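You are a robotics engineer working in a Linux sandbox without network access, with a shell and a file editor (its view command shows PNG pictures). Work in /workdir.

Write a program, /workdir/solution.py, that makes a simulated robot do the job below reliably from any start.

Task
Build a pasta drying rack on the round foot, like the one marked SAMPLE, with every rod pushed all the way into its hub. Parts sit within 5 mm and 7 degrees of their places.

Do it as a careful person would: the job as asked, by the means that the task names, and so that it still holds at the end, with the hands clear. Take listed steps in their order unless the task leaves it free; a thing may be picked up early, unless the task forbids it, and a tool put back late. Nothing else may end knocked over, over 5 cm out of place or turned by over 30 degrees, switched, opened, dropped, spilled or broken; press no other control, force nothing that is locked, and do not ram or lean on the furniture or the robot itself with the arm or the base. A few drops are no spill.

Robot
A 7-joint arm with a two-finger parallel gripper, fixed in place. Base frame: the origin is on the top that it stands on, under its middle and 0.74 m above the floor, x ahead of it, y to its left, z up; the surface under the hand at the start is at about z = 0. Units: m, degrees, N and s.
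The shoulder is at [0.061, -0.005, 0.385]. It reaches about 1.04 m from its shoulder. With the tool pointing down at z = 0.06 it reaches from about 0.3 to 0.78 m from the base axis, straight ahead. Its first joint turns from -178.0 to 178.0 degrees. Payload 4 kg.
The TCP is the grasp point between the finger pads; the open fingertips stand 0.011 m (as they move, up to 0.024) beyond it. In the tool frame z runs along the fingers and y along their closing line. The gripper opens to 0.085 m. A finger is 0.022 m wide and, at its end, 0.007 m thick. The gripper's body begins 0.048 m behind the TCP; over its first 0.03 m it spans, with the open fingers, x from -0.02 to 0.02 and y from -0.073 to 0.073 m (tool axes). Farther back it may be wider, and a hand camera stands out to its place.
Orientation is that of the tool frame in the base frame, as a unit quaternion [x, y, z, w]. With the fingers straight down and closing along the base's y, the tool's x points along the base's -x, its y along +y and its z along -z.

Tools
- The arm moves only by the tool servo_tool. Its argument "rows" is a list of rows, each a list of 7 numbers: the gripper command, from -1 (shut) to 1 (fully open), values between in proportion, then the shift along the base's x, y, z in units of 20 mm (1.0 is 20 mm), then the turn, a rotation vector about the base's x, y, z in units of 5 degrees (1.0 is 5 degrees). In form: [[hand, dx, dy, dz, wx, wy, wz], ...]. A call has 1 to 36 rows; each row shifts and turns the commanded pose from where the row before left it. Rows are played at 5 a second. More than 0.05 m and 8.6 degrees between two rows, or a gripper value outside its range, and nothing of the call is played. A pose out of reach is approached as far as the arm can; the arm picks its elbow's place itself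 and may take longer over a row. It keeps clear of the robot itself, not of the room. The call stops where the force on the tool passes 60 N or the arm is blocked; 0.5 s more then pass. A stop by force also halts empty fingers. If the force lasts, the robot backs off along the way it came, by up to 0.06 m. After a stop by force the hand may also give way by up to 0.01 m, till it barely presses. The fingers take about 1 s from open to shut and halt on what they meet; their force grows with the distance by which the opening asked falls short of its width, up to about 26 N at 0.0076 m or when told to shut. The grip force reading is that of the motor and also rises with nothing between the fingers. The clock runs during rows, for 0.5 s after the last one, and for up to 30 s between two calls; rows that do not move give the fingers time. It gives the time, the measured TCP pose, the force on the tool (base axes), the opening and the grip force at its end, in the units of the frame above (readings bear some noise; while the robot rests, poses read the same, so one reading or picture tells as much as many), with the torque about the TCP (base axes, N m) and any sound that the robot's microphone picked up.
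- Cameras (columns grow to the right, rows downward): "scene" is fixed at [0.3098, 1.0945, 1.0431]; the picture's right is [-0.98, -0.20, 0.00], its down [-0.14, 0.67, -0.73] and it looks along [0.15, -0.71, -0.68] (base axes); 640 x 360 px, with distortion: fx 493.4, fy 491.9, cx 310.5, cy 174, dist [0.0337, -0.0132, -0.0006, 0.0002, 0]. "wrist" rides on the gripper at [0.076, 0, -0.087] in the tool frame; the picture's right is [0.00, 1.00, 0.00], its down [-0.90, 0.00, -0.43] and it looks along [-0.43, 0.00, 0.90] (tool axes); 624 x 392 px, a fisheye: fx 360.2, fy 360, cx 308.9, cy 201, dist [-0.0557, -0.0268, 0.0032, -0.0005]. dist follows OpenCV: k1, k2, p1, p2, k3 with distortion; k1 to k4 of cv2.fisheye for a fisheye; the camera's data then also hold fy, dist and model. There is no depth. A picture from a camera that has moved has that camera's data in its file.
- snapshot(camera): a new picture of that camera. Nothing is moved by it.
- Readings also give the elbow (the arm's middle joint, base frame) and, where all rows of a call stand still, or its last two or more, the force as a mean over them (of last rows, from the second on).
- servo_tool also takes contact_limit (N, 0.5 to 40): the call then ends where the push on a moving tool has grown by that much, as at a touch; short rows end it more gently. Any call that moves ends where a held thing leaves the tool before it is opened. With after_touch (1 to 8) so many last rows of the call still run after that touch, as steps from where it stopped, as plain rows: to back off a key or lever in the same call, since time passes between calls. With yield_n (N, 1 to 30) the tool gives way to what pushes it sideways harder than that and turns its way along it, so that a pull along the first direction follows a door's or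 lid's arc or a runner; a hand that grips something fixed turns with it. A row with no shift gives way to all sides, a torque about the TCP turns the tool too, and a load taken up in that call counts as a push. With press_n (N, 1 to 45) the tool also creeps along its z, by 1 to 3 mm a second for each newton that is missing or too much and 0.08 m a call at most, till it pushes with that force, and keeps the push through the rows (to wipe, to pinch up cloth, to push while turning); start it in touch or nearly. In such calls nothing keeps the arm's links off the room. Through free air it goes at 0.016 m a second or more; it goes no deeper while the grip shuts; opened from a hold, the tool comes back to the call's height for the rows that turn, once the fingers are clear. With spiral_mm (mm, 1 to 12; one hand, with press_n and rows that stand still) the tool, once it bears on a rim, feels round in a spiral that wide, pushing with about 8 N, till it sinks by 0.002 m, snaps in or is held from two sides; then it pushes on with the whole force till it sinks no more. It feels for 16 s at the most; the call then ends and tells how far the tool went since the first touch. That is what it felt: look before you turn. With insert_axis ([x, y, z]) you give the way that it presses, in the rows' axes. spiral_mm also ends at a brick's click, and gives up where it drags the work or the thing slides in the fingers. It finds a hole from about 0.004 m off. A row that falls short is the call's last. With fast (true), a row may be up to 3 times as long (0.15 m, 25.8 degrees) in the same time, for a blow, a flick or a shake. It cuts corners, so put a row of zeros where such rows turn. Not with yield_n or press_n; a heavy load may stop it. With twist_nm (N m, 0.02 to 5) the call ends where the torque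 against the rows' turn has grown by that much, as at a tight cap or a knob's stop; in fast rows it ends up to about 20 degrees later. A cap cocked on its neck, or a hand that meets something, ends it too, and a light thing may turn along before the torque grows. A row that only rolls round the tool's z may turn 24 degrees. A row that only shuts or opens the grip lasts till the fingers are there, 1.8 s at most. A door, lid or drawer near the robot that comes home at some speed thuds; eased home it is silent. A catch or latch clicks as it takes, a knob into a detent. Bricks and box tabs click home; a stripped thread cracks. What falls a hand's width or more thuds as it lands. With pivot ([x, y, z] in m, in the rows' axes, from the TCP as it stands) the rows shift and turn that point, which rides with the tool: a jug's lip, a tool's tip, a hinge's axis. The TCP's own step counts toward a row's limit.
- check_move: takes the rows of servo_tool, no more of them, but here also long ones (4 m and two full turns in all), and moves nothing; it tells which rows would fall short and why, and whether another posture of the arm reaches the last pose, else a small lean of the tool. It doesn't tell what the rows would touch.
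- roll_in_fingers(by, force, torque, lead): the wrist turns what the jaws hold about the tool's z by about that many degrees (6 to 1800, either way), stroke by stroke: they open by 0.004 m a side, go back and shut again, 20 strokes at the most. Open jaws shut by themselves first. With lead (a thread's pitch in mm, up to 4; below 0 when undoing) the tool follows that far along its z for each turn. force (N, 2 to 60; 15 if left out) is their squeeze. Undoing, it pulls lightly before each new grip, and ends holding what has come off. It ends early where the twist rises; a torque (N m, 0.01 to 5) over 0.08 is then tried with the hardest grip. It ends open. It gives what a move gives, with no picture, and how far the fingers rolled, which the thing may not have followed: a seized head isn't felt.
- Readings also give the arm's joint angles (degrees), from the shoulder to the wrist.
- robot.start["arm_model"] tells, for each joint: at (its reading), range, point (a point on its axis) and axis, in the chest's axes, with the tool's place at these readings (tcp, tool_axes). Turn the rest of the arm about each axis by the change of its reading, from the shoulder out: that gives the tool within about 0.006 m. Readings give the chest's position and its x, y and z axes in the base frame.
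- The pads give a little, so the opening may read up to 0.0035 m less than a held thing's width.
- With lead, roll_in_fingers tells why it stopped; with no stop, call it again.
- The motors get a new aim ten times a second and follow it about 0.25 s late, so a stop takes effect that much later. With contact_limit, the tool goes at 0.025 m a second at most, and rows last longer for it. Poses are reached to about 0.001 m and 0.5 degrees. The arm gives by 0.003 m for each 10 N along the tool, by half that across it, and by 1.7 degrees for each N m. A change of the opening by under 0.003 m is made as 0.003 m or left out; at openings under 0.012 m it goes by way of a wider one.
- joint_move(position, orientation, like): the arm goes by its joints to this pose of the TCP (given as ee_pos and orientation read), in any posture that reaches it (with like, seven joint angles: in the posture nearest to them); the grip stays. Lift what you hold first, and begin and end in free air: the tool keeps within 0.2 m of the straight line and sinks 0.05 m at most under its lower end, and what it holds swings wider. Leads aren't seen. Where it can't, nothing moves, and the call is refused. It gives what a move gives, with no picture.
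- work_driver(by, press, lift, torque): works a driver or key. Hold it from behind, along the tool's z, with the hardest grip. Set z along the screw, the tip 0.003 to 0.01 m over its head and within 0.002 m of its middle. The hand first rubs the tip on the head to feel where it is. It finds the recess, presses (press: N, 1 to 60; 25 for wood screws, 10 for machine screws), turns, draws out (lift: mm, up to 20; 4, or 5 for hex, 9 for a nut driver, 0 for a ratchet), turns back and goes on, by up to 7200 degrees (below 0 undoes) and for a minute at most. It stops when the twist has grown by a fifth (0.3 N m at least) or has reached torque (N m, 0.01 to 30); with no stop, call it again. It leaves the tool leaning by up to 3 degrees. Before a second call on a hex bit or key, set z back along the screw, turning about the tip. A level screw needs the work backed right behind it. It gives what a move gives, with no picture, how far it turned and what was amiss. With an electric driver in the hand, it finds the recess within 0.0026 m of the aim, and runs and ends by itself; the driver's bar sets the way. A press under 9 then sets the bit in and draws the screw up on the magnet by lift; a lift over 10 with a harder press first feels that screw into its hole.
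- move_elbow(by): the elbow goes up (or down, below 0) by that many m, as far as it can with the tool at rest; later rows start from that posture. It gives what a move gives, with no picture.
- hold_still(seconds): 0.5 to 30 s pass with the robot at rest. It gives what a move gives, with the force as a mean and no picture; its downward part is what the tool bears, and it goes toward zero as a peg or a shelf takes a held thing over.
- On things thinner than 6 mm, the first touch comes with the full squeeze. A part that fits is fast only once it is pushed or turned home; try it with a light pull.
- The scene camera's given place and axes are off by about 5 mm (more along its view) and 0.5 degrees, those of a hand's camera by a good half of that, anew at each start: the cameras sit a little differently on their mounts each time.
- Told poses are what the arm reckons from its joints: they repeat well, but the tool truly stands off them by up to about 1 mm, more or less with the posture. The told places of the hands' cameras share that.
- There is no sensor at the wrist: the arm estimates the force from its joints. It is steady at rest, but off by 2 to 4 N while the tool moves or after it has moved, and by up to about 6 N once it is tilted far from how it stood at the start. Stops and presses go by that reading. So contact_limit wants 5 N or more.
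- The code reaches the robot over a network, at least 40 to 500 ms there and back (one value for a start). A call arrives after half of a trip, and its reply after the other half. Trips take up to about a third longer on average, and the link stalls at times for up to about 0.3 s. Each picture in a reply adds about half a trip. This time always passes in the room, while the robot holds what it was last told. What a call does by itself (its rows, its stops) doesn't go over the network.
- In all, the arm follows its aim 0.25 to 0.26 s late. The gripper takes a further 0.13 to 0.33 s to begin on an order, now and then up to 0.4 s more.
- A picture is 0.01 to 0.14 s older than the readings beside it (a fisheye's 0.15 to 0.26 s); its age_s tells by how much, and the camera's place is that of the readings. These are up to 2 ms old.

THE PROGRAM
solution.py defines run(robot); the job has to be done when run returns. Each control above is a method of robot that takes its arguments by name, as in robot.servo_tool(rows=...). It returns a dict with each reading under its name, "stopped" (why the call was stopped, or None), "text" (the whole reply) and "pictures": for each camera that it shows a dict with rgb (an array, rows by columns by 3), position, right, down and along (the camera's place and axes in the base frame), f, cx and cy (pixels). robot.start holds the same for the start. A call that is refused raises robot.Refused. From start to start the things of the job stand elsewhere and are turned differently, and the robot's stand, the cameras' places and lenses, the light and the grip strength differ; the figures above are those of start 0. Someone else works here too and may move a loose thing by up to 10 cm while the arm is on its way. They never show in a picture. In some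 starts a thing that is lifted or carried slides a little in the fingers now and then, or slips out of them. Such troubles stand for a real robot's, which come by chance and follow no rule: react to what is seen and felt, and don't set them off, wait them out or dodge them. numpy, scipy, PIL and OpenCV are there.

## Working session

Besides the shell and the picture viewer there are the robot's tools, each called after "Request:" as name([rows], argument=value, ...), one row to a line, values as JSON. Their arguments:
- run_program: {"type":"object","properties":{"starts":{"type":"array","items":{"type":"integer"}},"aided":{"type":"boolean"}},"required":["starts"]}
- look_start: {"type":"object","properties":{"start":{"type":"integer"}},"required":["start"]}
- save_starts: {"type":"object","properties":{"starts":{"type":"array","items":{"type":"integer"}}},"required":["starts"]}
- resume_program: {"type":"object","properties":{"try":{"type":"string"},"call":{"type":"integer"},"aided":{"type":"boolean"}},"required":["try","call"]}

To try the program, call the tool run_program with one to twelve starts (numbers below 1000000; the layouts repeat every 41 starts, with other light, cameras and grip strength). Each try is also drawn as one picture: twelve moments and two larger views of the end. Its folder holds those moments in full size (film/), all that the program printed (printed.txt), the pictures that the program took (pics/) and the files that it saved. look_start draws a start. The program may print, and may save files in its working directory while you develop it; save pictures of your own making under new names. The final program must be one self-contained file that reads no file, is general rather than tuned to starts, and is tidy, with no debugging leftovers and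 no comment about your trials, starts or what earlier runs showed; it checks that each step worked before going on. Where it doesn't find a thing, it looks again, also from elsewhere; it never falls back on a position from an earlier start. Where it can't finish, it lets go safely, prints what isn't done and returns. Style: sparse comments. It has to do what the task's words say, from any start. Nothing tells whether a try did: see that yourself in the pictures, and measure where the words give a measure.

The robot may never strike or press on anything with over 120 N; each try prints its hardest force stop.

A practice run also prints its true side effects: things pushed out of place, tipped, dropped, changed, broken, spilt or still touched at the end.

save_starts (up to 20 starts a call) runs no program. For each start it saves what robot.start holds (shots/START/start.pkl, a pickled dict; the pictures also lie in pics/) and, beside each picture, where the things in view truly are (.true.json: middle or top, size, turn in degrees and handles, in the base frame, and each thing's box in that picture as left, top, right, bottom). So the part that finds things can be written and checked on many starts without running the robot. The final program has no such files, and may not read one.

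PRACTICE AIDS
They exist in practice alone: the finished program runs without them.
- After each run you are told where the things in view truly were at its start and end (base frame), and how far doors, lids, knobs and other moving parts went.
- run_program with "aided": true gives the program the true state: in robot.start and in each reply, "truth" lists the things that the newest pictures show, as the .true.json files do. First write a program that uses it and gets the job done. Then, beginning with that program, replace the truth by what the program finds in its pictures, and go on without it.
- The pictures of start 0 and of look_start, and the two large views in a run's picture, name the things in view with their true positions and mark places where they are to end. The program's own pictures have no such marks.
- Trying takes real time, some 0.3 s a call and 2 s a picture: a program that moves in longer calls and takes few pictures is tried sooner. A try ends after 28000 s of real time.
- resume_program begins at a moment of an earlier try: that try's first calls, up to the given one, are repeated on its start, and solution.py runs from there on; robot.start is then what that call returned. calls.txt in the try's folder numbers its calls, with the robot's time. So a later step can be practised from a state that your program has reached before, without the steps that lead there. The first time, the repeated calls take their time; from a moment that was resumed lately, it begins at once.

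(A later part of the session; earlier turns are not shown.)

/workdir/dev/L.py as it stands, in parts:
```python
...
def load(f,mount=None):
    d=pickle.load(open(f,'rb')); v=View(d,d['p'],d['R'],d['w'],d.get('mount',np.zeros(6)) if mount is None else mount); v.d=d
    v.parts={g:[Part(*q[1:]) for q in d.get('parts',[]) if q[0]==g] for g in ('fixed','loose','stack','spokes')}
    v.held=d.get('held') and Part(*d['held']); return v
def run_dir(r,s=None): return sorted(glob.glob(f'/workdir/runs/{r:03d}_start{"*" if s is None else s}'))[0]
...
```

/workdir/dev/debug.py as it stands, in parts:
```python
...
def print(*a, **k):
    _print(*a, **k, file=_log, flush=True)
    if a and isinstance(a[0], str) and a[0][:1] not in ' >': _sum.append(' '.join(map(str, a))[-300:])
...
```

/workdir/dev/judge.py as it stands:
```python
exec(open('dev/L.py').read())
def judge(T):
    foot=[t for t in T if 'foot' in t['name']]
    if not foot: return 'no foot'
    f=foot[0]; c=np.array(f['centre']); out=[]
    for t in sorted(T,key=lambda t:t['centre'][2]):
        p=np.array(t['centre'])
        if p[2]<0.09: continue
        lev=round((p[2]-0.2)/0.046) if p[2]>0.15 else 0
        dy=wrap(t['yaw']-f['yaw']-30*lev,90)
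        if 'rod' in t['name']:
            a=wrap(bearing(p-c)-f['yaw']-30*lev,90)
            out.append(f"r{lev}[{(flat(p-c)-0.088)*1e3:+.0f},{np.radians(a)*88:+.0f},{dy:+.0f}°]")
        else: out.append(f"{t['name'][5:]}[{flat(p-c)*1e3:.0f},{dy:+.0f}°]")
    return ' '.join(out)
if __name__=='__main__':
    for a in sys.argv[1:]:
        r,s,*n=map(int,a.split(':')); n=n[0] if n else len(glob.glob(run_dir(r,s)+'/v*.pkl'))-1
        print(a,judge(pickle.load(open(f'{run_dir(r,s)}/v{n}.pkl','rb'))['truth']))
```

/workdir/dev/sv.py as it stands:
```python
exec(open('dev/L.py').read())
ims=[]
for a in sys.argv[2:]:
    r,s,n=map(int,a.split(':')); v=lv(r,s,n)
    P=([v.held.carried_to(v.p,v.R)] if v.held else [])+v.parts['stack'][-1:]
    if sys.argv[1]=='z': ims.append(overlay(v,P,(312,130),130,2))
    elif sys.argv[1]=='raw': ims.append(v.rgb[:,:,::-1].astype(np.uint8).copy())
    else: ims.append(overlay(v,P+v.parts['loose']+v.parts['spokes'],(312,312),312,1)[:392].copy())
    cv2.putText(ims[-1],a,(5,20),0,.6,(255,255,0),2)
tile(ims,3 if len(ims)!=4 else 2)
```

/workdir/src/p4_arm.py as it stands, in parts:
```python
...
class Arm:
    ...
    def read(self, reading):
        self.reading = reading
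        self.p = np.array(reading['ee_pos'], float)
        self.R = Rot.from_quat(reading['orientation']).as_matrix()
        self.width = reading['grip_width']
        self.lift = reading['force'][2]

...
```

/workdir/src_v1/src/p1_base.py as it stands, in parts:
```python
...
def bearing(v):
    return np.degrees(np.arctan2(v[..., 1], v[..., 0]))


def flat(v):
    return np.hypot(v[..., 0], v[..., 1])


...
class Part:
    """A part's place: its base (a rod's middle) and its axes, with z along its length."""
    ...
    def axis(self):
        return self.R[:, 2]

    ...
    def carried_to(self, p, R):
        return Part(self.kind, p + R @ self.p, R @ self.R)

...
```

```bash
cd /workdir && cat > dev/t1.py <<'E'
exec(open('dev/judge.py').read().split("if __name__")[0])
r,s=map(int,sys.argv[1:3]); ns=eval(sys.argv[3])
for i in ns:
    d=pickle.load(open(f'{run_dir(r,s)}/v{i}.pkl','rb')); T=d['truth']
    hubs=[t for t in T if 'hub' in t['name'] and t['centre'][2]>0.15]
    out=[]
    for t in sorted(T,key=lambda t:t['name']):
        p=np.array(t['centre'])
        if 'rod' in t['name'] and p[2]>0.15 and hubs:
            h=min(hubs,key=lambda h:abs(h['centre'][2]-p[2])); c=np.array(h['centre'])
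            out.append(f"{t['name'][-2:]}:{(flat(p-c)-0.088)*1e3:+.1f}/{p[2]*1e3:.0f}")
    print(i,d['call'],' '.join(out))
E
python dev/t1.py 32 2 "list(range(30,150,10))+list(range(145,200,4))"; python dev/t1.py 28 0 "range(30,145,10)"; python - <<'E'
import pickle
d=pickle.load(open('/workdir/runs/032_start2/v150.pkl','rb')); print(d['truth'][:3])
E
```

```text
30 110 
40 149 od:-0.3/201 od:+0.6/201
50 188 od:+11.8/203 od:-0.3/200 od:+0.6/201 od:-0.3/201
60 219 od:-0.2/200 od:-0.7/200 od:+0.6/200 od:+0.6/201
70 253 od:+0.3/200 od:+1.0/200 od:+1.1/200 od:+0.2/201
80 276 od:+0.3/200 od:+1.0/200 od:+1.1/200 od:+0.2/201
90 320 od:+1.2/200 od:+0.5/200 od:+0.6/199 od:-0.3/201
100 350 od:+1.2/200 od:+0.5/200 od:+0.6/199 od:-0.3/201
110 386 od:+0.7/200 od:+0.5/200 od:+0.6/199 od:-0.3/200 od:+0.8/246
120 419 od:+12.5/247 od:+1.2/200 od:+0.5/200 od:+0.6/199 od:-0.8/200 od:+0.5/246
130 456 od:+0.3/251 od:+1.0/246 od:+0.6/200 od:+1.7/200 od:+5.9/198 od:-0.3/200 od:+0.2/246
140 497 od:+0.8/246 od:-0.3/246 od:+0.2/200 od:+1.2/200 od:+6.4/198 od:+0.6/200 od:+0.5/246 od:-0.0/247
145 522 od:+0.8/246 od:-0.3/246 od:+0.2/200 od:+1.2/200 od:+6.4/198 od:+0.6/200 od:+0.5/246 od:-0.0/247
149 533 od:+0.8/246 od:-0.3/246 od:+0.2/200 od:+1.2/200 od:+6.4/198 od:+0.6/200 od:+0.5/246 od:-0.0/247
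153 551 od:+0.7/246 od:-0.0/246 od:+0.7/200 od:+1.4/199 od:+6.0/198 od:+1.0/200 od:-0.0/246 od:-0.5/247
157 560 od:+0.7/246 od:-0.0/246 od:+0.7/200 od:+1.4/199 od:+6.0/198 od:+1.0/200 od:-0.0/246 od:-0.5/247
161 577 od:+0.3/246 od:-0.0/246 od:+0.2/200 od:+3.1/199 od:+8.3/197 od:+0.5/200 od:+0.5/246 od:+0.3/247
165 587 od:+0.3/246 od:-0.0/246 od:+0.2/200 od:+3.1/199 od:+8.3/197 od:+0.5/200 od:+0.5/246 od:+0.3/247
169 606 od:+1.2/246 od:+0.5/246 od:+0.2/200 od:+3.9/199 od:+9.6/196 od:+0.5/200 od:-0.0/246 od:-0.5/247
173 616 od:+1.2/246 od:+0.5/246 od:+0.2/200 od:+3.9/199 od:+9.6/196 od:+0.5/200 od:-0.0/246 od:-0.5/247
177 626 od:+1.2/246 od:+0.5/246 od:+0.2/200 od:+3.9/199 od:+9.6/196 od:+0.5/200 od:-0.0/246 od:-0.5/247
181 642 od:+0.3/246 od:-0.0/246 od:+0.2/200 od:+6.2/198 od:+0.5/200 od:+0.5/246 od:+0.7/247
185 651 od:+0.3/246 od:-0.0/246 od:+0.2/200 od:+6.2/198 od:+0.5/200 od:+0.5/246 od:+0.7/247
189 662 od:+0.3/246 od:-0.0/246 od:+0.2/200 od:+6.2/198 od:+0.5/200 od:+0.5/246 od:+0.7/247
193 676 od:+0.3/246 od:-0.0/246 od:+0.2/200 od:+6.2/198 od:+0.5/200 od:+0.5/246 od:+0.7/247
197 689 od:+0.3/246 od:-0.0/246 od:+0.2/200 od:+6.2/198 od:+0.5/200 od:+0.5/246 od:+0.7/247
30 89 
40 130 
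50 182 
60 221 od:+12.8/203 od:+0.3/201
70 263 od:-0.0/200 od:+0.7/200 od:-0.2/201
80 297 od:-0.0/200 od:+0.2/200 od:+0.2/200 od:+0.3/201
90 343 od:-0.0/200 od:+0.2/200 od:-0.3/200 od:+0.7/201 od:+0.2/246
100 384 od:+15.4/250 od:+0.2/247 od:+0.8/201 od:-0.3/200 od:+0.2/200 od:-0.7/200 od:+0.2/246
110 424 od:+0.2/246 od:+0.3/247 od:-0.0/200 od:+0.2/200 od:-0.3/200 od:+0.2/200 od:-0.2/246 od:-0.2/247
120 470 od:-0.3/246 od:+0.8/246 od:-0.0/200 od:+0.2/200 od:-0.3/200 od:+0.2/200 od:-0.2/246 od:-0.2/247 od:+1.0/292
130 505 od:+0.0/293 od:-0.3/247 od:+0.5/247 od:-0.5/201 od:+0.2/201 od:-0.3/199 od:+0.2/199 od:-0.2/245 od:+0.2/246 od:+0.0/292
140 542 od:+0.1/292 od:+0.2/246 od:+0.5/246 od:-0.0/200 od:+1.1/200 od:-0.3/200 od:+0.2/200 od:-0.2/246 od:+0.6/246 od:-0.0/292
[{'name': 'round rack foot', 'centre': [0.535, -0.095, 0.02], 'size': [0.164, 0.164, 0.039], 'yaw': 119.0, 'tilt': 0, 'foot_top_z': [0.0, 0.039]}, {'name': 'rack post', 'centre': [0.535, -0.095, 0.107], 'size': [0.04, 0.04, 0.165], 'yaw': 119.0, 'tilt': 0, 'foot_top_z': [0.024, 0.189]}, {'name': 'rack hub', 'centre': [0.534, -0.095, 0.297], 'size': [0.056, 0.056, 0.061], 'yaw': 89.0, 'tilt': 0, 'foot_top_z': [0.266, 0.327]}]
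```

```bash
cd /workdir && sed -n 274,344p runs/032_start2/log.txt | cut -c1-190 | grep -v '^      m.*rod' ; python dev/t1.py 32 2 "range(116,136)"
```

```text
> add_rod 3 2 t=665
    elbow 0.012 [-19.3, 49.8, 25.1] [-25.4, 48.5, 15.6] None
    play True None miss [-0.5  0.2  0.3] pose [-124.9    7.5   10. ] F [-0.1, 0.7, 1.0] 
  pick rod[ 492.8 -341.9    5.4]y55.1 f -> None w=0.0115 pose=[   0.48    -0.353    0.03  -124.913    7.5     10.   ] q=[-27.1, 57.5, 13.9, 97.0, -13.2, 16.7, -79.4] rod[-20.1   0.   22.3]y0
  feel v118 -> True rod[-19.9  -0.1  21.4]y-0.0 ax[ 0.994 -0.     0.106] lp=6.1
    elbow 0.026 [-39.7, 48.4, -40.1] [-31.6, 44.4, -18.4] None
    elbow 0.016 [-23.2, 44.5, -31.9] [-17.3, 42.1, -18.2] None
  feel v119 -> True rod[-19.9  -0.1  21.4]y0.0 ax[0.994 0.    0.108] lp=6.2
      m [v119] q0.95 hub[534.9 -94.8 220.5]y149.3 d[-0.2  0.5  0. ] tilt 0.0
      m [v120] q1.00 hub[534.9 -94.7 220.5]y149.3 d[ 0.   0.2 -0. ] tilt 0.0
  tip_gap hub[534.9 -94.8 220.5]y149.3 -> 0.0128 
    play False stopped in row 17: the held thing left the tool; t miss [-0.  -0.2 -0.2] pose [149.3   5.2  10. ] F [2.8, 0.0, 4.3] [-17.5, 46.5, -17.8, 63.9, 19.7, 81.0, 148.2]
Setback: the rod slipped out of the fingers.
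> recover t=703
> on_rack rod[ 608.9 -138.8  250.9]y149.6 t=705
    fit_spoke rod[ 610.5 -139.8  249.5]y149.3 [] -> [0.0000,rod[ 610.5 -139.7  246.3]y149.3] (array([-0.86,  0.51,  0.05]), np.float64(-0.1))
      m [v122,v123] q0.83 hub[534.1 -95.1 220.5]y149.3 d[-0.8 -0.3 -0. ] tilt 0.0
    fit_spoke rod[ 609.8 -140.1  249.5]y149.3 [v122,v123] -> [1.0000,rod[ 607.9 -142.4  246.6]y146.9] (array([-0.84,  0.54,  0.04]), np.float64(-0.4))
> check_rack t=713
      m [v124,v125] q0.91 hub[534.1 -95.2 220.5]y149.3 d[ 0.  -0.1 -0. ] tilt 0.0
    fit_spoke rod[491.1 -18.7 203.5]y-60.7 [v124,v125] -> [0.9792,rod[495.4 -13.7 200.1]y-65.6] (array([ 0.41, -0.91,  0.05]), np.float64(2.3))
    fit_spoke rod[ 577.3 -172.1  203.5]y119.3 [v124,v125] -> [1.0000,rod[ 579.1 -172.   200.3]y120.7] (array([-0.51,  0.86,  0.05]), np.float64(0.7))
    fit_spoke rod[ 457.5 -138.5  203.5]y29.3 [v124,v125] -> [1.0000,rod[ 454.3 -134.1  200. ]y25.0] (array([0.91, 0.42, 0.05]), np.float64(0.6))
    fit_spoke rod[610.9 -52.3 203.5]y-150.7 [v124,v125] -> [1.0000,rod[610.8 -53.2 200.2]y-151.2] (array([-0.88, -0.48,  0.05]), np.float64(-0.6))
    fit_spoke rod[458.5 -50.3 249.5]y-30.7 [v124,v125] -> [1.0000,rod[460.4 -46.8 246.3]y-33.9] (array([ 0.83, -0.56,  0.05]), np.float64(0.2))
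    fit_spoke rod[ 609.8 -140.2  249.5]y149.3 [v124,v125] -> [1.0000,rod[ 607.4 -142.5  246.3]y146.8] (array([-0.84,  0.55,  0.05]), np.float64(-0.9))
> add_rod 3 1 t=722
    elbow 0.019 [-15.9, 47.7, 35.4] [-23.4, 45.2, 18.9] None
    elbow 0.014 [-40.5, 70.0, 30.0] [-44.7, 68.7, 16.9] None
    play True None miss [ 0.   0.2 -0.5] pose [-197.7    0.     0. ] F [1.3, 0.3, 1.9] 
  pick rod[ 515.3 -523.2   18. ]y162.3 f -> None w=0.0115 pose=[   0.496   -0.517    0.032 -197.677    0.       0.   ] q=[-44.3, 74.4, 16.7, 46.6, -18.4, 60.8, -139.6] rod[-19.9   0.   13.7]
  feel v127 -> True rod[-20.3   0.   13.7]y0.0 ax[ 1.  0. -0.] lp=-0.0
    elbow 0.013 [-43.2, 36.5, -29.5] [-35.6, 34.2, -15.9] None
    elbow 0.013 [-38.3, 30.1, -33.8] [-29.8, 27.7, -19.9] None
  feel v128 -> True rod[-20.1   0.   13.7]y0.1 ax[ 1.     0.001 -0.001] lp=-0.0
      m [v128] q0.91 hub[534.5 -94.7 220.5]y149.3 d[ 0.3  0.5 -0. ] tilt 0.0
      m [v129] q0.83 hub[534.8 -93.9 220.5]y149.3 d[ 0.3  0.8 -0. ] tilt 0.0
  tip_gap hub[534.5 -94.7 220.5]y149.3 -> 0.0140 
      m [v130] q0.84 hub[535.4 -92.7 220.5]y149.3 d[ 1.  2. -0.] tilt 0.0
  tip_gap hub[534.5 -94.7 220.5]y149.3 -> 0.0005 
  let_go -> rod[ 489.2 -169.4  247. ]y59.0 pose=[ 0.499 -0.154  0.332 59.264  1.461  0.   ] q=[-34.1, 26.2, -20.4, 88.6, 8.0, 66.4, 72.1]
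      m [v131] q1.00 hub[534.2 -94.8 220.5]y149.3 d[-0.2 -0.1 -0. ] tilt 0.0
    fit_spoke rod[ 489.3 -170.4  249.5]y59.3 [v131] -> [1.0000,rod[ 488.3 -169.9  246.5]y58.7] (array([0.52, 0.85, 0.04]), np.float64(0.0))
> add_rod 3 3 t=770
    play True None miss [-0.2 -0.1  0.3] pose [15.9  0.  10. ] F [0.6, 0.2, 1.8] 
  pick rod[519.7 257.7  18. ]y15.9 f -> None w=0.0119 pose=[ 0.54   0.261  0.033 15.926  0.    10.   ] q=[16.7, 60.2, -10.5, 86.4, -1.8, 32.9, -4.6] rod[-19.7   0.   15.7]y-0.1 ax[ 1.    -0.
  feel v133 -> True rod[-18.7  -0.1  15.7]y0.1 ax[ 1.     0.002 -0.004] lp=-0.2
  feel v134 -> True rod[-18.6  -0.   15.7]y0.1 ax[ 1.     0.002 -0.006] lp=-0.3
      m [v134] q0.94 hub[534.3 -94.9 220.5]y149.3 d[ 0.1 -0.1 -0. ] tilt 0.0
      m [v135] q1.00 hub[534.3 -95.  220.5]y149.3 d[ 0.  -0.2 -0. ] tilt 0.0
  tip_gap hub[534.3 -94.9 220.5]y149.3 -> 0.0131 
      m [v136] q0.97 hub[532.9 -97.5 220.5]y149.3 d[-1.4 -2.6 -0. ] tilt 0.0
  tip_gap hub[534.3 -94.9 220.5]y149.3 -> 0.0001 
  let_go -> rod[580.1 -19.7 248. ]y-120.8 pose=[   0.571   -0.034    0.334 -120.736    1.183    0.   ] q=[15.2, 32.9, 31.5, 78.8, -16.0, 73.2, -103.7]
      m [v137] q1.00 hub[534.4 -94.9 220.5]y149.3 d[ 0.1  0.  -0. ] tilt 0.0
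    fit_spoke rod[579.3 -19.2 249.5]y-120.7 [v137] -> [1.0000,rod[581.1 -18.7 246.3]y-121.5] (array([-0.52, -0.85,  0.05]), np.float64(1.3))
> add_part hub t=809
116 400 od:+0.7/200 od:+0.5/200 od:+0.6/199 od:-0.3/200 od:+0.8/246
117 403 od:+0.7/200 od:+0.5/200 od:+0.6/199 od:-0.3/200 od:+0.8/246
118 409 od:+0.7/200 od:+0.5/200 od:+0.6/199 od:-0.3/200 od:+0.8/246
119 415 od:-22.5/307 od:+0.7/200 od:+0.5/200 od:+0.6/199 od:-0.3/200 od:+0.8/246
120 419 od:+12.5/247 od:+1.2/200 od:+0.5/200 od:+0.6/199 od:-0.8/200 od:+0.5/246
121 421 od:-1.4/241 od:+0.2/200 od:+1.7/200 od:+5.5/198 od:+1.4/200 od:+0.8/253
122 425 od:+0.5/246 od:+0.2/200 od:+1.2/200 od:+5.9/198 od:+0.6/200 od:-0.1/246
123 427 od:+0.5/246 od:+0.2/200 od:+1.2/200 od:+5.9/198 od:+0.6/200 od:-0.1/246
124 430 od:+0.5/246 od:+0.2/200 od:+1.2/200 od:+5.9/198 od:+0.6/200 od:-0.1/246
125 433 od:+0.5/246 od:+0.2/200 od:+1.2/200 od:+5.9/198 od:+0.6/200 od:-0.1/246
126 438 od:+0.5/246 od:+0.2/200 od:+1.2/200 od:+5.9/198 od:+0.6/200 od:-0.1/246
127 444 od:+0.5/246 od:+0.2/200 od:+1.2/200 od:+5.9/198 od:+0.6/200 od:-0.1/246
128 450 od:-21.6/307 od:+0.5/246 od:+0.2/200 od:+1.2/200 od:+5.9/198 od:+0.6/200 od:-0.1/246
129 454 od:+14.7/249 od:+0.5/246 od:+0.2/200 od:+1.2/200 od:+5.9/198 od:+0.6/200 od:+0.2/246
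130 456 od:+0.3/251 od:+1.0/246 od:+0.6/200 od:+1.7/200 od:+5.9/198 od:-0.3/200 od:+0.2/246
131 461 od:-0.0/246 od:-0.3/246 od:+0.2/200 od:+1.2/200 od:+5.9/198 od:+0.6/200 od:+0.8/246
132 464 od:-0.0/246 od:-0.3/246 od:+0.2/200 od:+1.2/200 od:+5.9/198 od:+0.6/200 od:+0.8/246
133 470 od:-0.0/246 od:-0.3/246 od:+0.2/200 od:+1.2/200 od:+5.9/198 od:+0.6/200 od:+0.8/246
134 473 od:-0.0/246 od:-0.3/246 od:+0.2/200 od:+1.2/200 od:+5.9/198 od:+0.6/200 od:+0.8/246 od:-22.1/308
135 477 od:-0.0/246 od:-0.3/246 od:+0.2/200 od:+1.2/200 od:+6.4/198 od:+0.6/200 od:+0.2/246 od:+13.4/249
```

```bash
cd /workdir && grep -nE '^>|^Set|INJECT|play False|^Giv' runs/032_start5/log.txt | cut -c1-150 | sed -n 1,200p | awk '!/> recover|> check_rack|> on_rack|> straighten/' | head -70
```

```text
1:> survey t=0
2:> take_stock t=34
11:> place_foot t=77
17:> shift foot[274.9 102.    0. ]y10.2 [0.43  0.165 0.   ] t=90
35:> clear_site t=122
36:> add_part post t=122
51:> add_part hub t=150
58: INJECT hub call 106
59:    play False injected miss [-0.3  0.2  0.7] pose [40.1  0.3  0. ] F [0.8, 0.6, 0.3] [25.4, 14.4, 4.9, 113.0, -1.9, 52.5, 20.6]
60:Setback: the hub slipped out of the fingers.
66:> seek hub [0.3912 0.1334 0.2432] t=180
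67:> identify hub [0.3912 0.1334 0.2432] t=180
70:> identify hub [0.3394 0.3144 0.    ] t=226
74:> add_part hub t=247
75:> shift hub[329.3 336.9  27.4]y25.5 [ 0.535 -0.3    0.   ] t=247
87:> shift hub[ 555.3 -289.2   27.8]y-62.0 [ 0.55 -0.3   0.  ] t=278
99:> shift hub[ 570.2 -289.    27.8]y-61.3 [ 0.535 -0.3    0.   ] t=296
111:> shift hub[ 557.4 -294.8   27.8]y-76.8 [ 0.565 -0.3    0.   ] t=316
123:> shift hub[ 581.4 -283.9   27.8]y-45.6 [ 0.55 -0.3   0.  ] t=335
135:> shift hub[ 570.2 -289.    27.8]y-61.4 [ 0.535 -0.3    0.   ] t=354
147:> shift hub[ 557.4 -294.9   27.8]y-77.2 [ 0.535 -0.3    0.   ] t=374
159:> shift hub[ 557.4 -294.9   27.8]y-77.2 [ 0.565 -0.3    0.   ] t=393
171:> shift hub[ 581.5 -283.9   27.8]y-45.7 [ 0.55 -0.3   0.  ] t=412
183:> shift hub[ 570.3 -289.1   27.8]y-61.8 [ 0.55 -0.3   0.  ] t=432
195:> shift hub[ 570.1 -288.8   27.8]y-61.0 [ 0.535 -0.3    0.   ] t=451
207:> shift hub[ 557.4 -294.9   27.8]y-77.3 [ 0.55 -0.3   0.  ] t=470
219:> shift hub[ 570.1 -288.8   27.8]y-60.9 [ 0.55 -0.3   0.  ] t=489
231:> shift hub[ 570.2 -289.    27.8]y-61.4 [ 0.55 -0.3   0.  ] t=508
243:> shift hub[ 570.2 -289.    27.8]y-61.3 [ 0.55 -0.3   0.  ] t=528
247: INJECT hub call 372
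248:    play False injected miss [-0.3  0.4  0.3] pose [ 28.8 -22.5   0. ] F [1.8, -0.1, 0.3] [-15.3, 65.4, 15.0, 56.4, 4.2, 73.2, 50.4]
249:Setback: the hub slipped out of the fingers.
254:> seek hub [ 0.5582 -0.2947  0.1024] t=552
255:> identify hub [ 0.5582 -0.2947  0.1024] t=552
259:> add_part hub t=570
274:> add_rod 2 0 t=609
295:> add_rod 2 2 t=656
302: INJECT rod call 451
303:    play False injected miss [ 18.1  -8.7 -18.2] pose [25.  -0.1  0. ] F [0.6, 0.0, 0.6] [19.4, 18.9, 7.3, 116.7, -3.3, 44.6, 16.6]
304:Setback: the rod slipped out of the fingers.
310:> seek rod [0.3894 0.076  0.2349] t=682
311:> identify rod [0.3894 0.076  0.2349] t=682
314:> add_rod 2 2 t=704
325:    play False stopped in row 20: the held thing left the tool; t miss [ 0.2  0.5 -0.2] pose [10.1 -9.7  0. ] F [1.5, -0.4, 0.9] [31.4, 24.3, 8.7,
326:Setback: the rod slipped out of the fingers.
335:> seek rod [0.3308 0.1485 0.2034] t=746
336:> identify rod [0.3308 0.1485 0.2034] t=746
339:> add_rod 2 2 t=766
356:> add_rod 2 1 t=800
363: INJECT rod call 536
364:    play False injected miss [ 0.3  0.2 18.4] pose [-79.9   0.2   0. ] F [0.1, 0.0, 0.5] [53.7, 23.6, 32.5, 102.0, -14.2, 58.8, -95.6]
365:Setback: the rod slipped out of the fingers.
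372:> seek rod [0.4188 0.2304 0.2799] t=833
373:> identify rod [0.4188 0.2304 0.2799] t=833
376:> add_rod 2 1 t=857
396:> add_rod 2 3 t=909
409:> draw_out f t=936
421:> add_part hub t=962
428: INJECT hub call 625
429:    play False injected miss [-18.3  10.8 -14.8] pose [ 63.5 -14.8   0. ] F [0.7, -0.2, -0.6] [31.8, 20.5, -18.4, 108.2, 10.9, 67.2, 8.6]
430:Setback: the hub slipped out of the fingers.
439:> seek hub [0.2926 0.2038 0.2391] t=989
440:> identify hub [0.2926 0.2038 0.2391] t=989
444:> add_part hub t=1012
460:> add_rod 3 0 t=1042
480:> add_rod 3 2 t=1086
499:> add_rod 3 1 t=1132
520:> add_rod 3 3 t=1181
539:> add_part hub t=1223
555:> add_rod 4 0 t=1258
```

```bash
cd /workdir && sed -n 87,98p runs/032_start5/log.txt | cut -c1-220; sed -n 314,328p runs/032_start5/log.txt | cut -c1-220 | grep -v '^      m.*rod'; tail -n +555 runs/032_start5/log.txt | grep -v '^      m.*rod' | cut -c1-170 | grep -v elbow | head -70
```

```text
> shift hub[ 555.3 -289.2   27.8]y-62.0 [ 0.55 -0.3   0.  ] t=278
      m [v56] q0.96 hub[ 555.7 -288.7   27.8]y-62.4 d[ 0.4  0.5 -0. ] tilt 0.4
    play True None miss [-0.4  0.4  0.3] pose [ 27.6 -22.5   0. ] F [1.8, -0.5, 1.7] 
  pick hub[ 555.7 -288.7   27.8]y-62.4 f -> None w=0.0549 pose=[  0.539  -0.297   0.039  27.646 -22.5     0.   ] q=[-15.1, 70.1, 17.4, 62.0, 1.0, 63.2, 50.5] hub[21.6  0.   3.4]y90.2 ax[-0.925 -0.004  0.38 ]
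      m [v57] q0.98 hub[ 564.3 -283.4  102. ]y-62.3 d[-0.2 -0.1  0.1] tilt 0.1
      m [v57] q0.96 hub[ 564.3 -283.5  102. ]y-62.3 d[-0.2 -0.1  0.1] tilt 0.1
  feel v57 -> True hub[21.4 -0.   3.4]y90.1 ax[-0.925 -0.002  0.38 ] lp=-112.3
      m [v58] q0.98 hub[ 570.4 -288.9   88.4]y-61.8 d[0.  0.1 0.1] tilt 0.2
      m [v58] q0.98 hub[ 570.4 -288.9   88.4]y-61.8 d[-0.  0.  0.] tilt 0.1
  feel v58 -> True hub[21.4 -0.1  3.4]y90.0 ax[-0.924 -0.     0.382] lp=-112.5
    play True None miss [0.2 0.1 0.9] pose [ 28.5 -22.5   0. ] F [0.9, -0.3, 2.3] 
  let_go -> hub[ 570.4 -288.9   27.7]y-61.3 pose=[  0.578  -0.285   0.103  28.523 -22.458   0.   ] q=[-13.6, 68.1, 17.8, 52.6, 0.8, 74.7, 51.0]
> add_rod 2 2 t=704
    play True None miss [-0.3 -0.1  0.5] pose [-12.6  -7.5 -10. ] F [1.1, 0.7, 0.9] 
  pick rod[408.7  -8.6  10.1]y167.4 f -> None w=0.0112 pose=[  0.432  -0.01    0.035 -12.552  -7.5   -10.   ] q=[14.1, 53.3, 14.2, 111.2, -9.3, 26.8, -9.1] rod[-19.4   0.   28.5]y0.4 ax[ 0.984  0.007 -0.178]
  feel v125 -> True rod[-18.5  -0.1  28.4]y0.3 ax[ 0.985  0.006 -0.174] lp=-10.0
  feel v126 -> True rod[-18.5  -0.1  28.3]y0.3 ax[ 0.986  0.005 -0.169] lp=-9.7
      m [v126] q0.90 hub[430.2 165.3 174.5]y10.1 d[ 0.2  0.2 -0. ] tilt 0.0
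    play False stopped in row 20: the held thing left the tool; t miss [ 0.2  0.5 -0.2] pose [10.1 -9.7  0. ] F [1.5, -0.4, 0.9] [31.4, 24.3, 8.7, 114.4, -7.3, 51.4, -8.1]
Setback: the rod slipped out of the fingers.
> recover t=728
> on_rack rod[330.8 148.5 203.4]y9.8 t=730
> add_rod 4 0 t=1258
    play True None miss [-0.1 -0.1  0.2] pose [1.5 0.  0. ] F [0.7, 0.1, 1.2] 
  pick rod[214.2 493.6  18. ]y1.5 f -> None w=0.0115 pose=[0.234 0.494 0.032 1.49  0.    0.   ] q=[68.3, 58.1, -3.4, 89.8, 5.1, 32.2, -72.7] rod[-19.8   0.   14.3]y0.2 ax
  feel v215 -> True rod[-19.2  -0.1  14.3]y0.1 ax[ 1.     0.002 -0.003] lp=-0.1
  feel v216 -> True rod[-19.2  -0.2  14.2]y0.2 ax[ 1.     0.003 -0.001] lp=-0.1
      m [v216] q0.88 hub[430.4 165.1 266.5]y70.0 d[ 0.  -0.4 -0. ] tilt 0.0
      m [v217] q1.00 hub[430.6 165.1 266.5]y70.0 d[ 0.2  0.1 -0. ] tilt 0.0
  tip_gap hub[430.4 165.1 266.5]y70.0 -> 0.0127 
      m [v218] q0.97 hub[430.  162.5 266.5]y70.0 d[-0.3 -2.5  0. ] tilt 0.0
  tip_gap hub[430.4 165.1 266.5]y70.0 -> 0.0002 
  let_go -> rod[460.8 247.3 293.8]y-109.9 pose=[   0.454    0.231    0.378 -109.991    1.416    0.   ] q=[48.5, 23.3, 26.3, 84.1, -9.2, 75.9, -131.3]
      m [v219] q1.00 hub[430.6 164.5 266.5]y70.0 d[ 0.2 -0.5 -0. ] tilt 0.0
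    fit_spoke rod[460.7 247.2 295.5]y-110.0 [v219] -> [0.6042,rod[460.6 246.9 292.3]y-110.2] (array([-0.35, -0.94,  0.05]), np.float64(-0.3))
> add_rod 4 2 t=1298
    play True None miss [-0.4  0.2 -0. ] pose [181.2   7.5 -10. ] F [0.8, 0.5, 1.3] 
  pick rod[214.  526.4  18. ]y1.2 f -> None w=0.012 pose=[  0.196   0.523   0.034 181.226   7.5   -10.   ] q=[62.6, 58.0, -10.6, 94.0, -5.1, 22.3, 118.6] rod[-20.3   0.  
  feel v221 -> True rod[-20.2   0.   13.9]y0.0 ax[0.991 0.    0.132] lp=7.6
  feel v222 -> True rod[-20.2   0.   13.8]y0.0 ax[0.991 0.    0.133] lp=7.6
      m [v222] q0.86 hub[430.4 165.2 266.5]y70.0 d[-0.2  0.7  0. ] tilt 0.0
      m [v223] q0.96 hub[430.1 165.1 266.5]y70.0 d[-0.3 -0.1  0. ] tilt 0.0
  tip_gap hub[430.4 165.2 266.5]y70.0 -> 0.0125 
      m [v224] q0.94 hub[430.8 168.1 266.5]y70.0 d[0.4 2.9 0. ] tilt 0.0
  tip_gap hub[430.4 165.2 266.5]y70.0 -> 0.0001 
  let_go -> rod[400.3  83.7 293.6]y70.1 pose=[ 0.403  0.089  0.38  70.009  9.12   0.   ] q=[32.9, 4.9, 28.3, 107.8, -12.0, 64.6, 70.1]
      m [v225] q0.90 hub[430.2 165.6 266.5]y70.0 d[-0.1  0.4  0. ] tilt 0.0
    fit_spoke rod[400.2  82.9 295.5]y70.0 [v225] -> [0.8776,rod[399.8  81.7 292.4]y69.9] (array([0.34, 0.94, 0.04]), np.float64(1.2))
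> add_rod 4 1 t=1345
    play True None miss [0.2 0.2 0.4] pose [180.9   7.5 -10. ] F [0.3, 0.4, 0.9] 
  pick rod[213.2 556.6  18. ]y0.9 f -> None w=0.012 pose=[  0.195   0.554   0.034 180.868   7.5   -10.   ] q=[66.0, 59.6, -7.5, 87.8, -9.0, 26.6, 120.1] rod[-19.6   0.   
  feel v227 -> True rod[-19.8  -0.1  14.4]y0.1 ax[0.992 0.002 0.129] lp=7.4
  feel v228 -> True rod[-19.9  -0.1  14.6]y-0.0 ax[ 0.988 -0.     0.157] lp=9.0
      m [v228] q0.92 hub[430.5 165.2 266.5]y70.0 d[ 0.2 -0.4  0. ] tilt 0.0
      m [v229] q0.96 hub[431.9 164.4 266.5]y70.0 d[ 1.5 -0.7 -0. ] tilt 0.0
  tip_gap hub[430.5 165.2 266.5]y70.0 -> 0.0145 
      m [v230] q1.00 hub[442.4 161.1 266.5]y70.0 d[12. -4. -0.] tilt 0.0
  tip_gap hub[430.5 165.2 266.5]y70.0 -> 0.0106 
      m [v231] q0.97 hub[439.  161.9 266.5]y70.0 d[ 8.5 -3.3 -0. ] tilt 0.0
  tip_gap hub[430.5 165.2 266.5]y70.0 -> 0.0061 
> draw_out f t=1388
  feel v232 -> True rod[-24.7  -0.2  14.6]y-0.2 ax[ 0.978 -0.003  0.206] lp=11.9
      m [v232] q0.33 hub[429.6 165.2 266.5]y70.0 d[-0.9  0.   0. ] tilt 0.0
Setback: the rack is not where it was.
> recover t=1396
  feel v234 -> True rod[-24.8  -0.3  17.3]y-0.3 ax[ 0.978 -0.004  0.209] lp=12.0
    play False stopped in row 6: the force on the tool changed by miss [ 0.8 -0.1  9.8] pose [-47.1  12.    0. ] F [1.2, -0.1, 0.6] [-21.1, 66.3, 20.4, 70.2, -25.4, 35.2,
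  let_go -> rod[ 610.9 -345.3   14.6]y-46.9 pose=[  0.614  -0.349   0.105 -47.11   12.593  -0.148] q=[-19.7, 58.3, 21.8, 74.1, -23.5, 39.8, -0.6]
> check_rack t=1412
      m [v235,v236] q0.27 hub[432.  164.4 266.5]y70.0 d[ 1.5 -0.8  0. ] tilt 0.0
      m [v235,v236] q0.17 hub[432.4 166.3 266.5]y0.0 d[ 0.9 -0.2 -0. ] tilt 0.0
Setback: the rack was not found again.
> recover t=1423
> check_rack t=1425
      m [v238,v239] q0.31 hub[427.2 166.3 266.5]y70.0 d[-3.2  1.1  0. ] tilt 0.0
      m [v238,v239] q0.26 hub[428.4 166.6 266.5]y-0.0 d[-2.1  2.1  0. ] tilt 0.0
Setback: the rack was not found again.
> recover t=1435
> check_rack t=1437
      m [v241,v242] q0.27 hub[430.7 164.8 266.5]y70.0 d[ 0.3 -0.4 -0. ] tilt 0.0
      m [v241,v242] q0.29 hub[432.5 164.5 266.5]y0.0 d[ 1. -2. -0.] tilt 0.0
Setback: the rack was not found again.
> recover t=1444
> check_rack t=1446
      m [v244,v245] q0.31 hub[431.8 164.6 266.5]y70.0 d[ 1.3 -0.5 -0. ] tilt 0.0
      m [v244,v245] q0.33 hub[432.9 164.6 266.5]y0.0 d[ 1.4 -1.9 -0. ] tilt 0.0
Setback: the rack was not found again.
> recover t=1455
> check_rack t=1457
      m [v247,v248] q0.30 hub[432.5 165.3 266.5]y70.0 d[ 2.1  0.2 -0. ] tilt 0.0
      m [v247,v248] q0.30 hub[432.6 164.5 266.5]y-0.0 d[ 1.1 -2.  -0. ] tilt 0.0
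Setback: the rack was not found again.
```

```bash
cd /workdir && grep -nE 'v22[78]|v23[012]' runs/032_start5/log.txt | cut -c1-170; cat > dev/t2.py <<'E'
exec(open('dev/L.py').read())
r,s=map(int,sys.argv[1:3]); ns=eval(sys.argv[3])
for i in ns:
    d=pickle.load(open(f'{run_dir(r,s)}/v{i}.pkl','rb')); T=d['truth']
    print(i,d['call'],[(t['name'][-3:],t['centre'],t['yaw'],t['tilt']) for t in T if 'rod' not in t['name'] and (t['centre'][2]>0.09 or 'foot' in t['name']) and 'ample' not in t['name']])
    if d['held']:
        h=Part(*d['held']).carried_to(d['p'],d['R']); t=min([t for t in T if h.kind in t['name']],key=lambda t:np.linalg.norm(t['centre']-h.p))
        print('     held est',h.p.round(4),'elev %.1f'%np.degrees(np.arcsin(h.axis[2])),'yaw %.1f'%bearing(h.axis),'true',t['centre'],t['yaw'],t['tilt'],t['foot_top_z'])
E
python dev/t2.py 32 5 "range(227,234)"; python dev/sv.py raw 32:5:228 32:5:229 32:5:230 32:5:231 32:5:232 32:5:235
```

```text
596:      m [v227] q0.91 rod[216.5 552.3  92.3]y-178.9 d[ 0.3  0.1 -0.8] tilt 0.8
597:      m [v227] q0.91 rod[216.5 552.1  93. ]y-179.0 d[ 0.3 -0.1 -0.1] tilt 0.0
598:  feel v227 -> True rod[-19.8  -0.1  14.4]y0.1 ax[0.992 0.002 0.129] lp=7.4
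599:      m [v228] q0.87 rod[368.8 188.1 354.5]y-20.2 d[-0.   0.1 -0.2] tilt 1.6
600:  feel v228 -> True rod[-19.9  -0.1  14.6]y-0.0 ax[ 0.988 -0.     0.157] lp=9.0
601:      m [v228] q0.92 hub[430.5 165.2 266.5]y70.0 d[ 0.2 -0.4  0. ] tilt 0.0
604:      m [v230] q1.00 hub[442.4 161.1 266.5]y70.0 d[12. -4. -0.] tilt 0.0
606:      m [v231] q0.97 hub[439.  161.9 266.5]y70.0 d[ 8.5 -3.3 -0. ] tilt 0.0
609:      m [v232] q0.78 rod[360.7 190.6 353.5]y-19.8 d[-8.2  3.1 -0.5] tilt 2.9
610:  feel v232 -> True rod[-24.7  -0.2  14.6]y-0.2 ax[ 0.978 -0.003  0.206] lp=11.9
611:      m [v232] q0.33 hub[429.6 165.2 266.5]y70.0 d[-0.9  0.   0. ] tilt 0.0
227 857 [('oot', [0.43, 0.165, 0.02], -170.0, 0), ('ost', [0.43, 0.165, 0.107], -80.0, 0), ('hub', [0.43, 0.166, 0.296], 160.0, 0), ('hub', [0.43, 0.165, 0.25], 130.0, 0), ('hub', [0.43, 0.165, 0.205], -170.0, 0)]
     held est [0.2162 0.5522 0.0931] elev 0.0 yaw -179.1 true [0.217, 0.552, 0.093] 91.0 90 [0.086, 0.1]
228 861 [('oot', [0.43, 0.165, 0.02], -170.0, 0), ('ost', [0.43, 0.165, 0.107], -80.0, 0), ('hub', [0.43, 0.166, 0.296], 160.0, 0), ('hub', [0.43, 0.165, 0.25], 130.0, 0), ('hub', [0.43, 0.165, 0.205], -170.0, 0)]
     held est [0.3689 0.188  0.3547] elev 0.3 yaw -20.3 true [0.369, 0.188, 0.354] -110.0 90 [0.348, 0.361]
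229 865 [('oot', [0.43, 0.165, 0.02], -170.0, 0), ('ost', [0.43, 0.165, 0.107], -80.0, 0), ('hub', [0.432, 0.165, 0.298], 160.0, 3), ('hub', [0.43, 0.165, 0.251], 130.0, 0), ('hub', [0.431, 0.165, 0.205], -170.0, 0)]
     held est [0.3356 0.1996 0.2959] elev -0.2 yaw -19.9 true [0.336, 0.199, 0.296] -110.0 89 [0.288, 0.304]
230 867 [('oot', [0.43, 0.165, 0.02], -170.0, 0), ('ost', [0.434, 0.164, 0.107], -80.0, 3), ('hub', [0.442, 0.162, 0.298], 160.0, 3), ('hub', [0.439, 0.162, 0.251], 130.0, 3), ('hub', [0.438, 0.163, 0.205], -170.0, 3)]
     held est [0.3499 0.1951 0.297 ] elev -0.9 yaw -20.0 true [0.35, 0.195, 0.297] -110.0 89 [0.29, 0.304]
231 869 [('oot', [0.43, 0.165, 0.02], -170.0, 0), ('ost', [0.433, 0.164, 0.107], -80.0, 2), ('hub', [0.439, 0.162, 0.299], 160.0, 2), ('hub', [0.437, 0.163, 0.251], 130.0, 2), ('hub', [0.436, 0.163, 0.205], -170.0, 2)]
     held est [0.3506 0.1942 0.2972] elev -0.9 yaw -20.0 true [0.351, 0.194, 0.297] -110.0 89 [0.29, 0.304]
232 873 [('oot', [0.43, 0.165, 0.02], -170.0, 0), ('ost', [0.43, 0.165, 0.107], -80.0, 0), ('hub', [0.465, 0.153, 0.354], 161.0, 8), ('hub', [0.43, 0.165, 0.205], -170.0, 0)]
     held est [0.3689 0.1876 0.354 ] elev 0.1 yaw -20.0 true [0.369, 0.187, 0.354] -110.0 89 [0.346, 0.362]
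233 874 [('oot', [0.43, 0.165, 0.02], -170.0, 0), ('ost', [0.43, 0.165, 0.107], -80.0, 0), ('hub', [0.465, 0.153, 0.354], 161.0, 8), ('hub', [0.43, 0.165, 0.205], -170.0, 0)]
     held est [0.3645 0.1892 0.3532] elev -2.8 yaw -19.8 true [0.369, 0.187, 0.354] -110.0 89 [0.346, 0.362]
```

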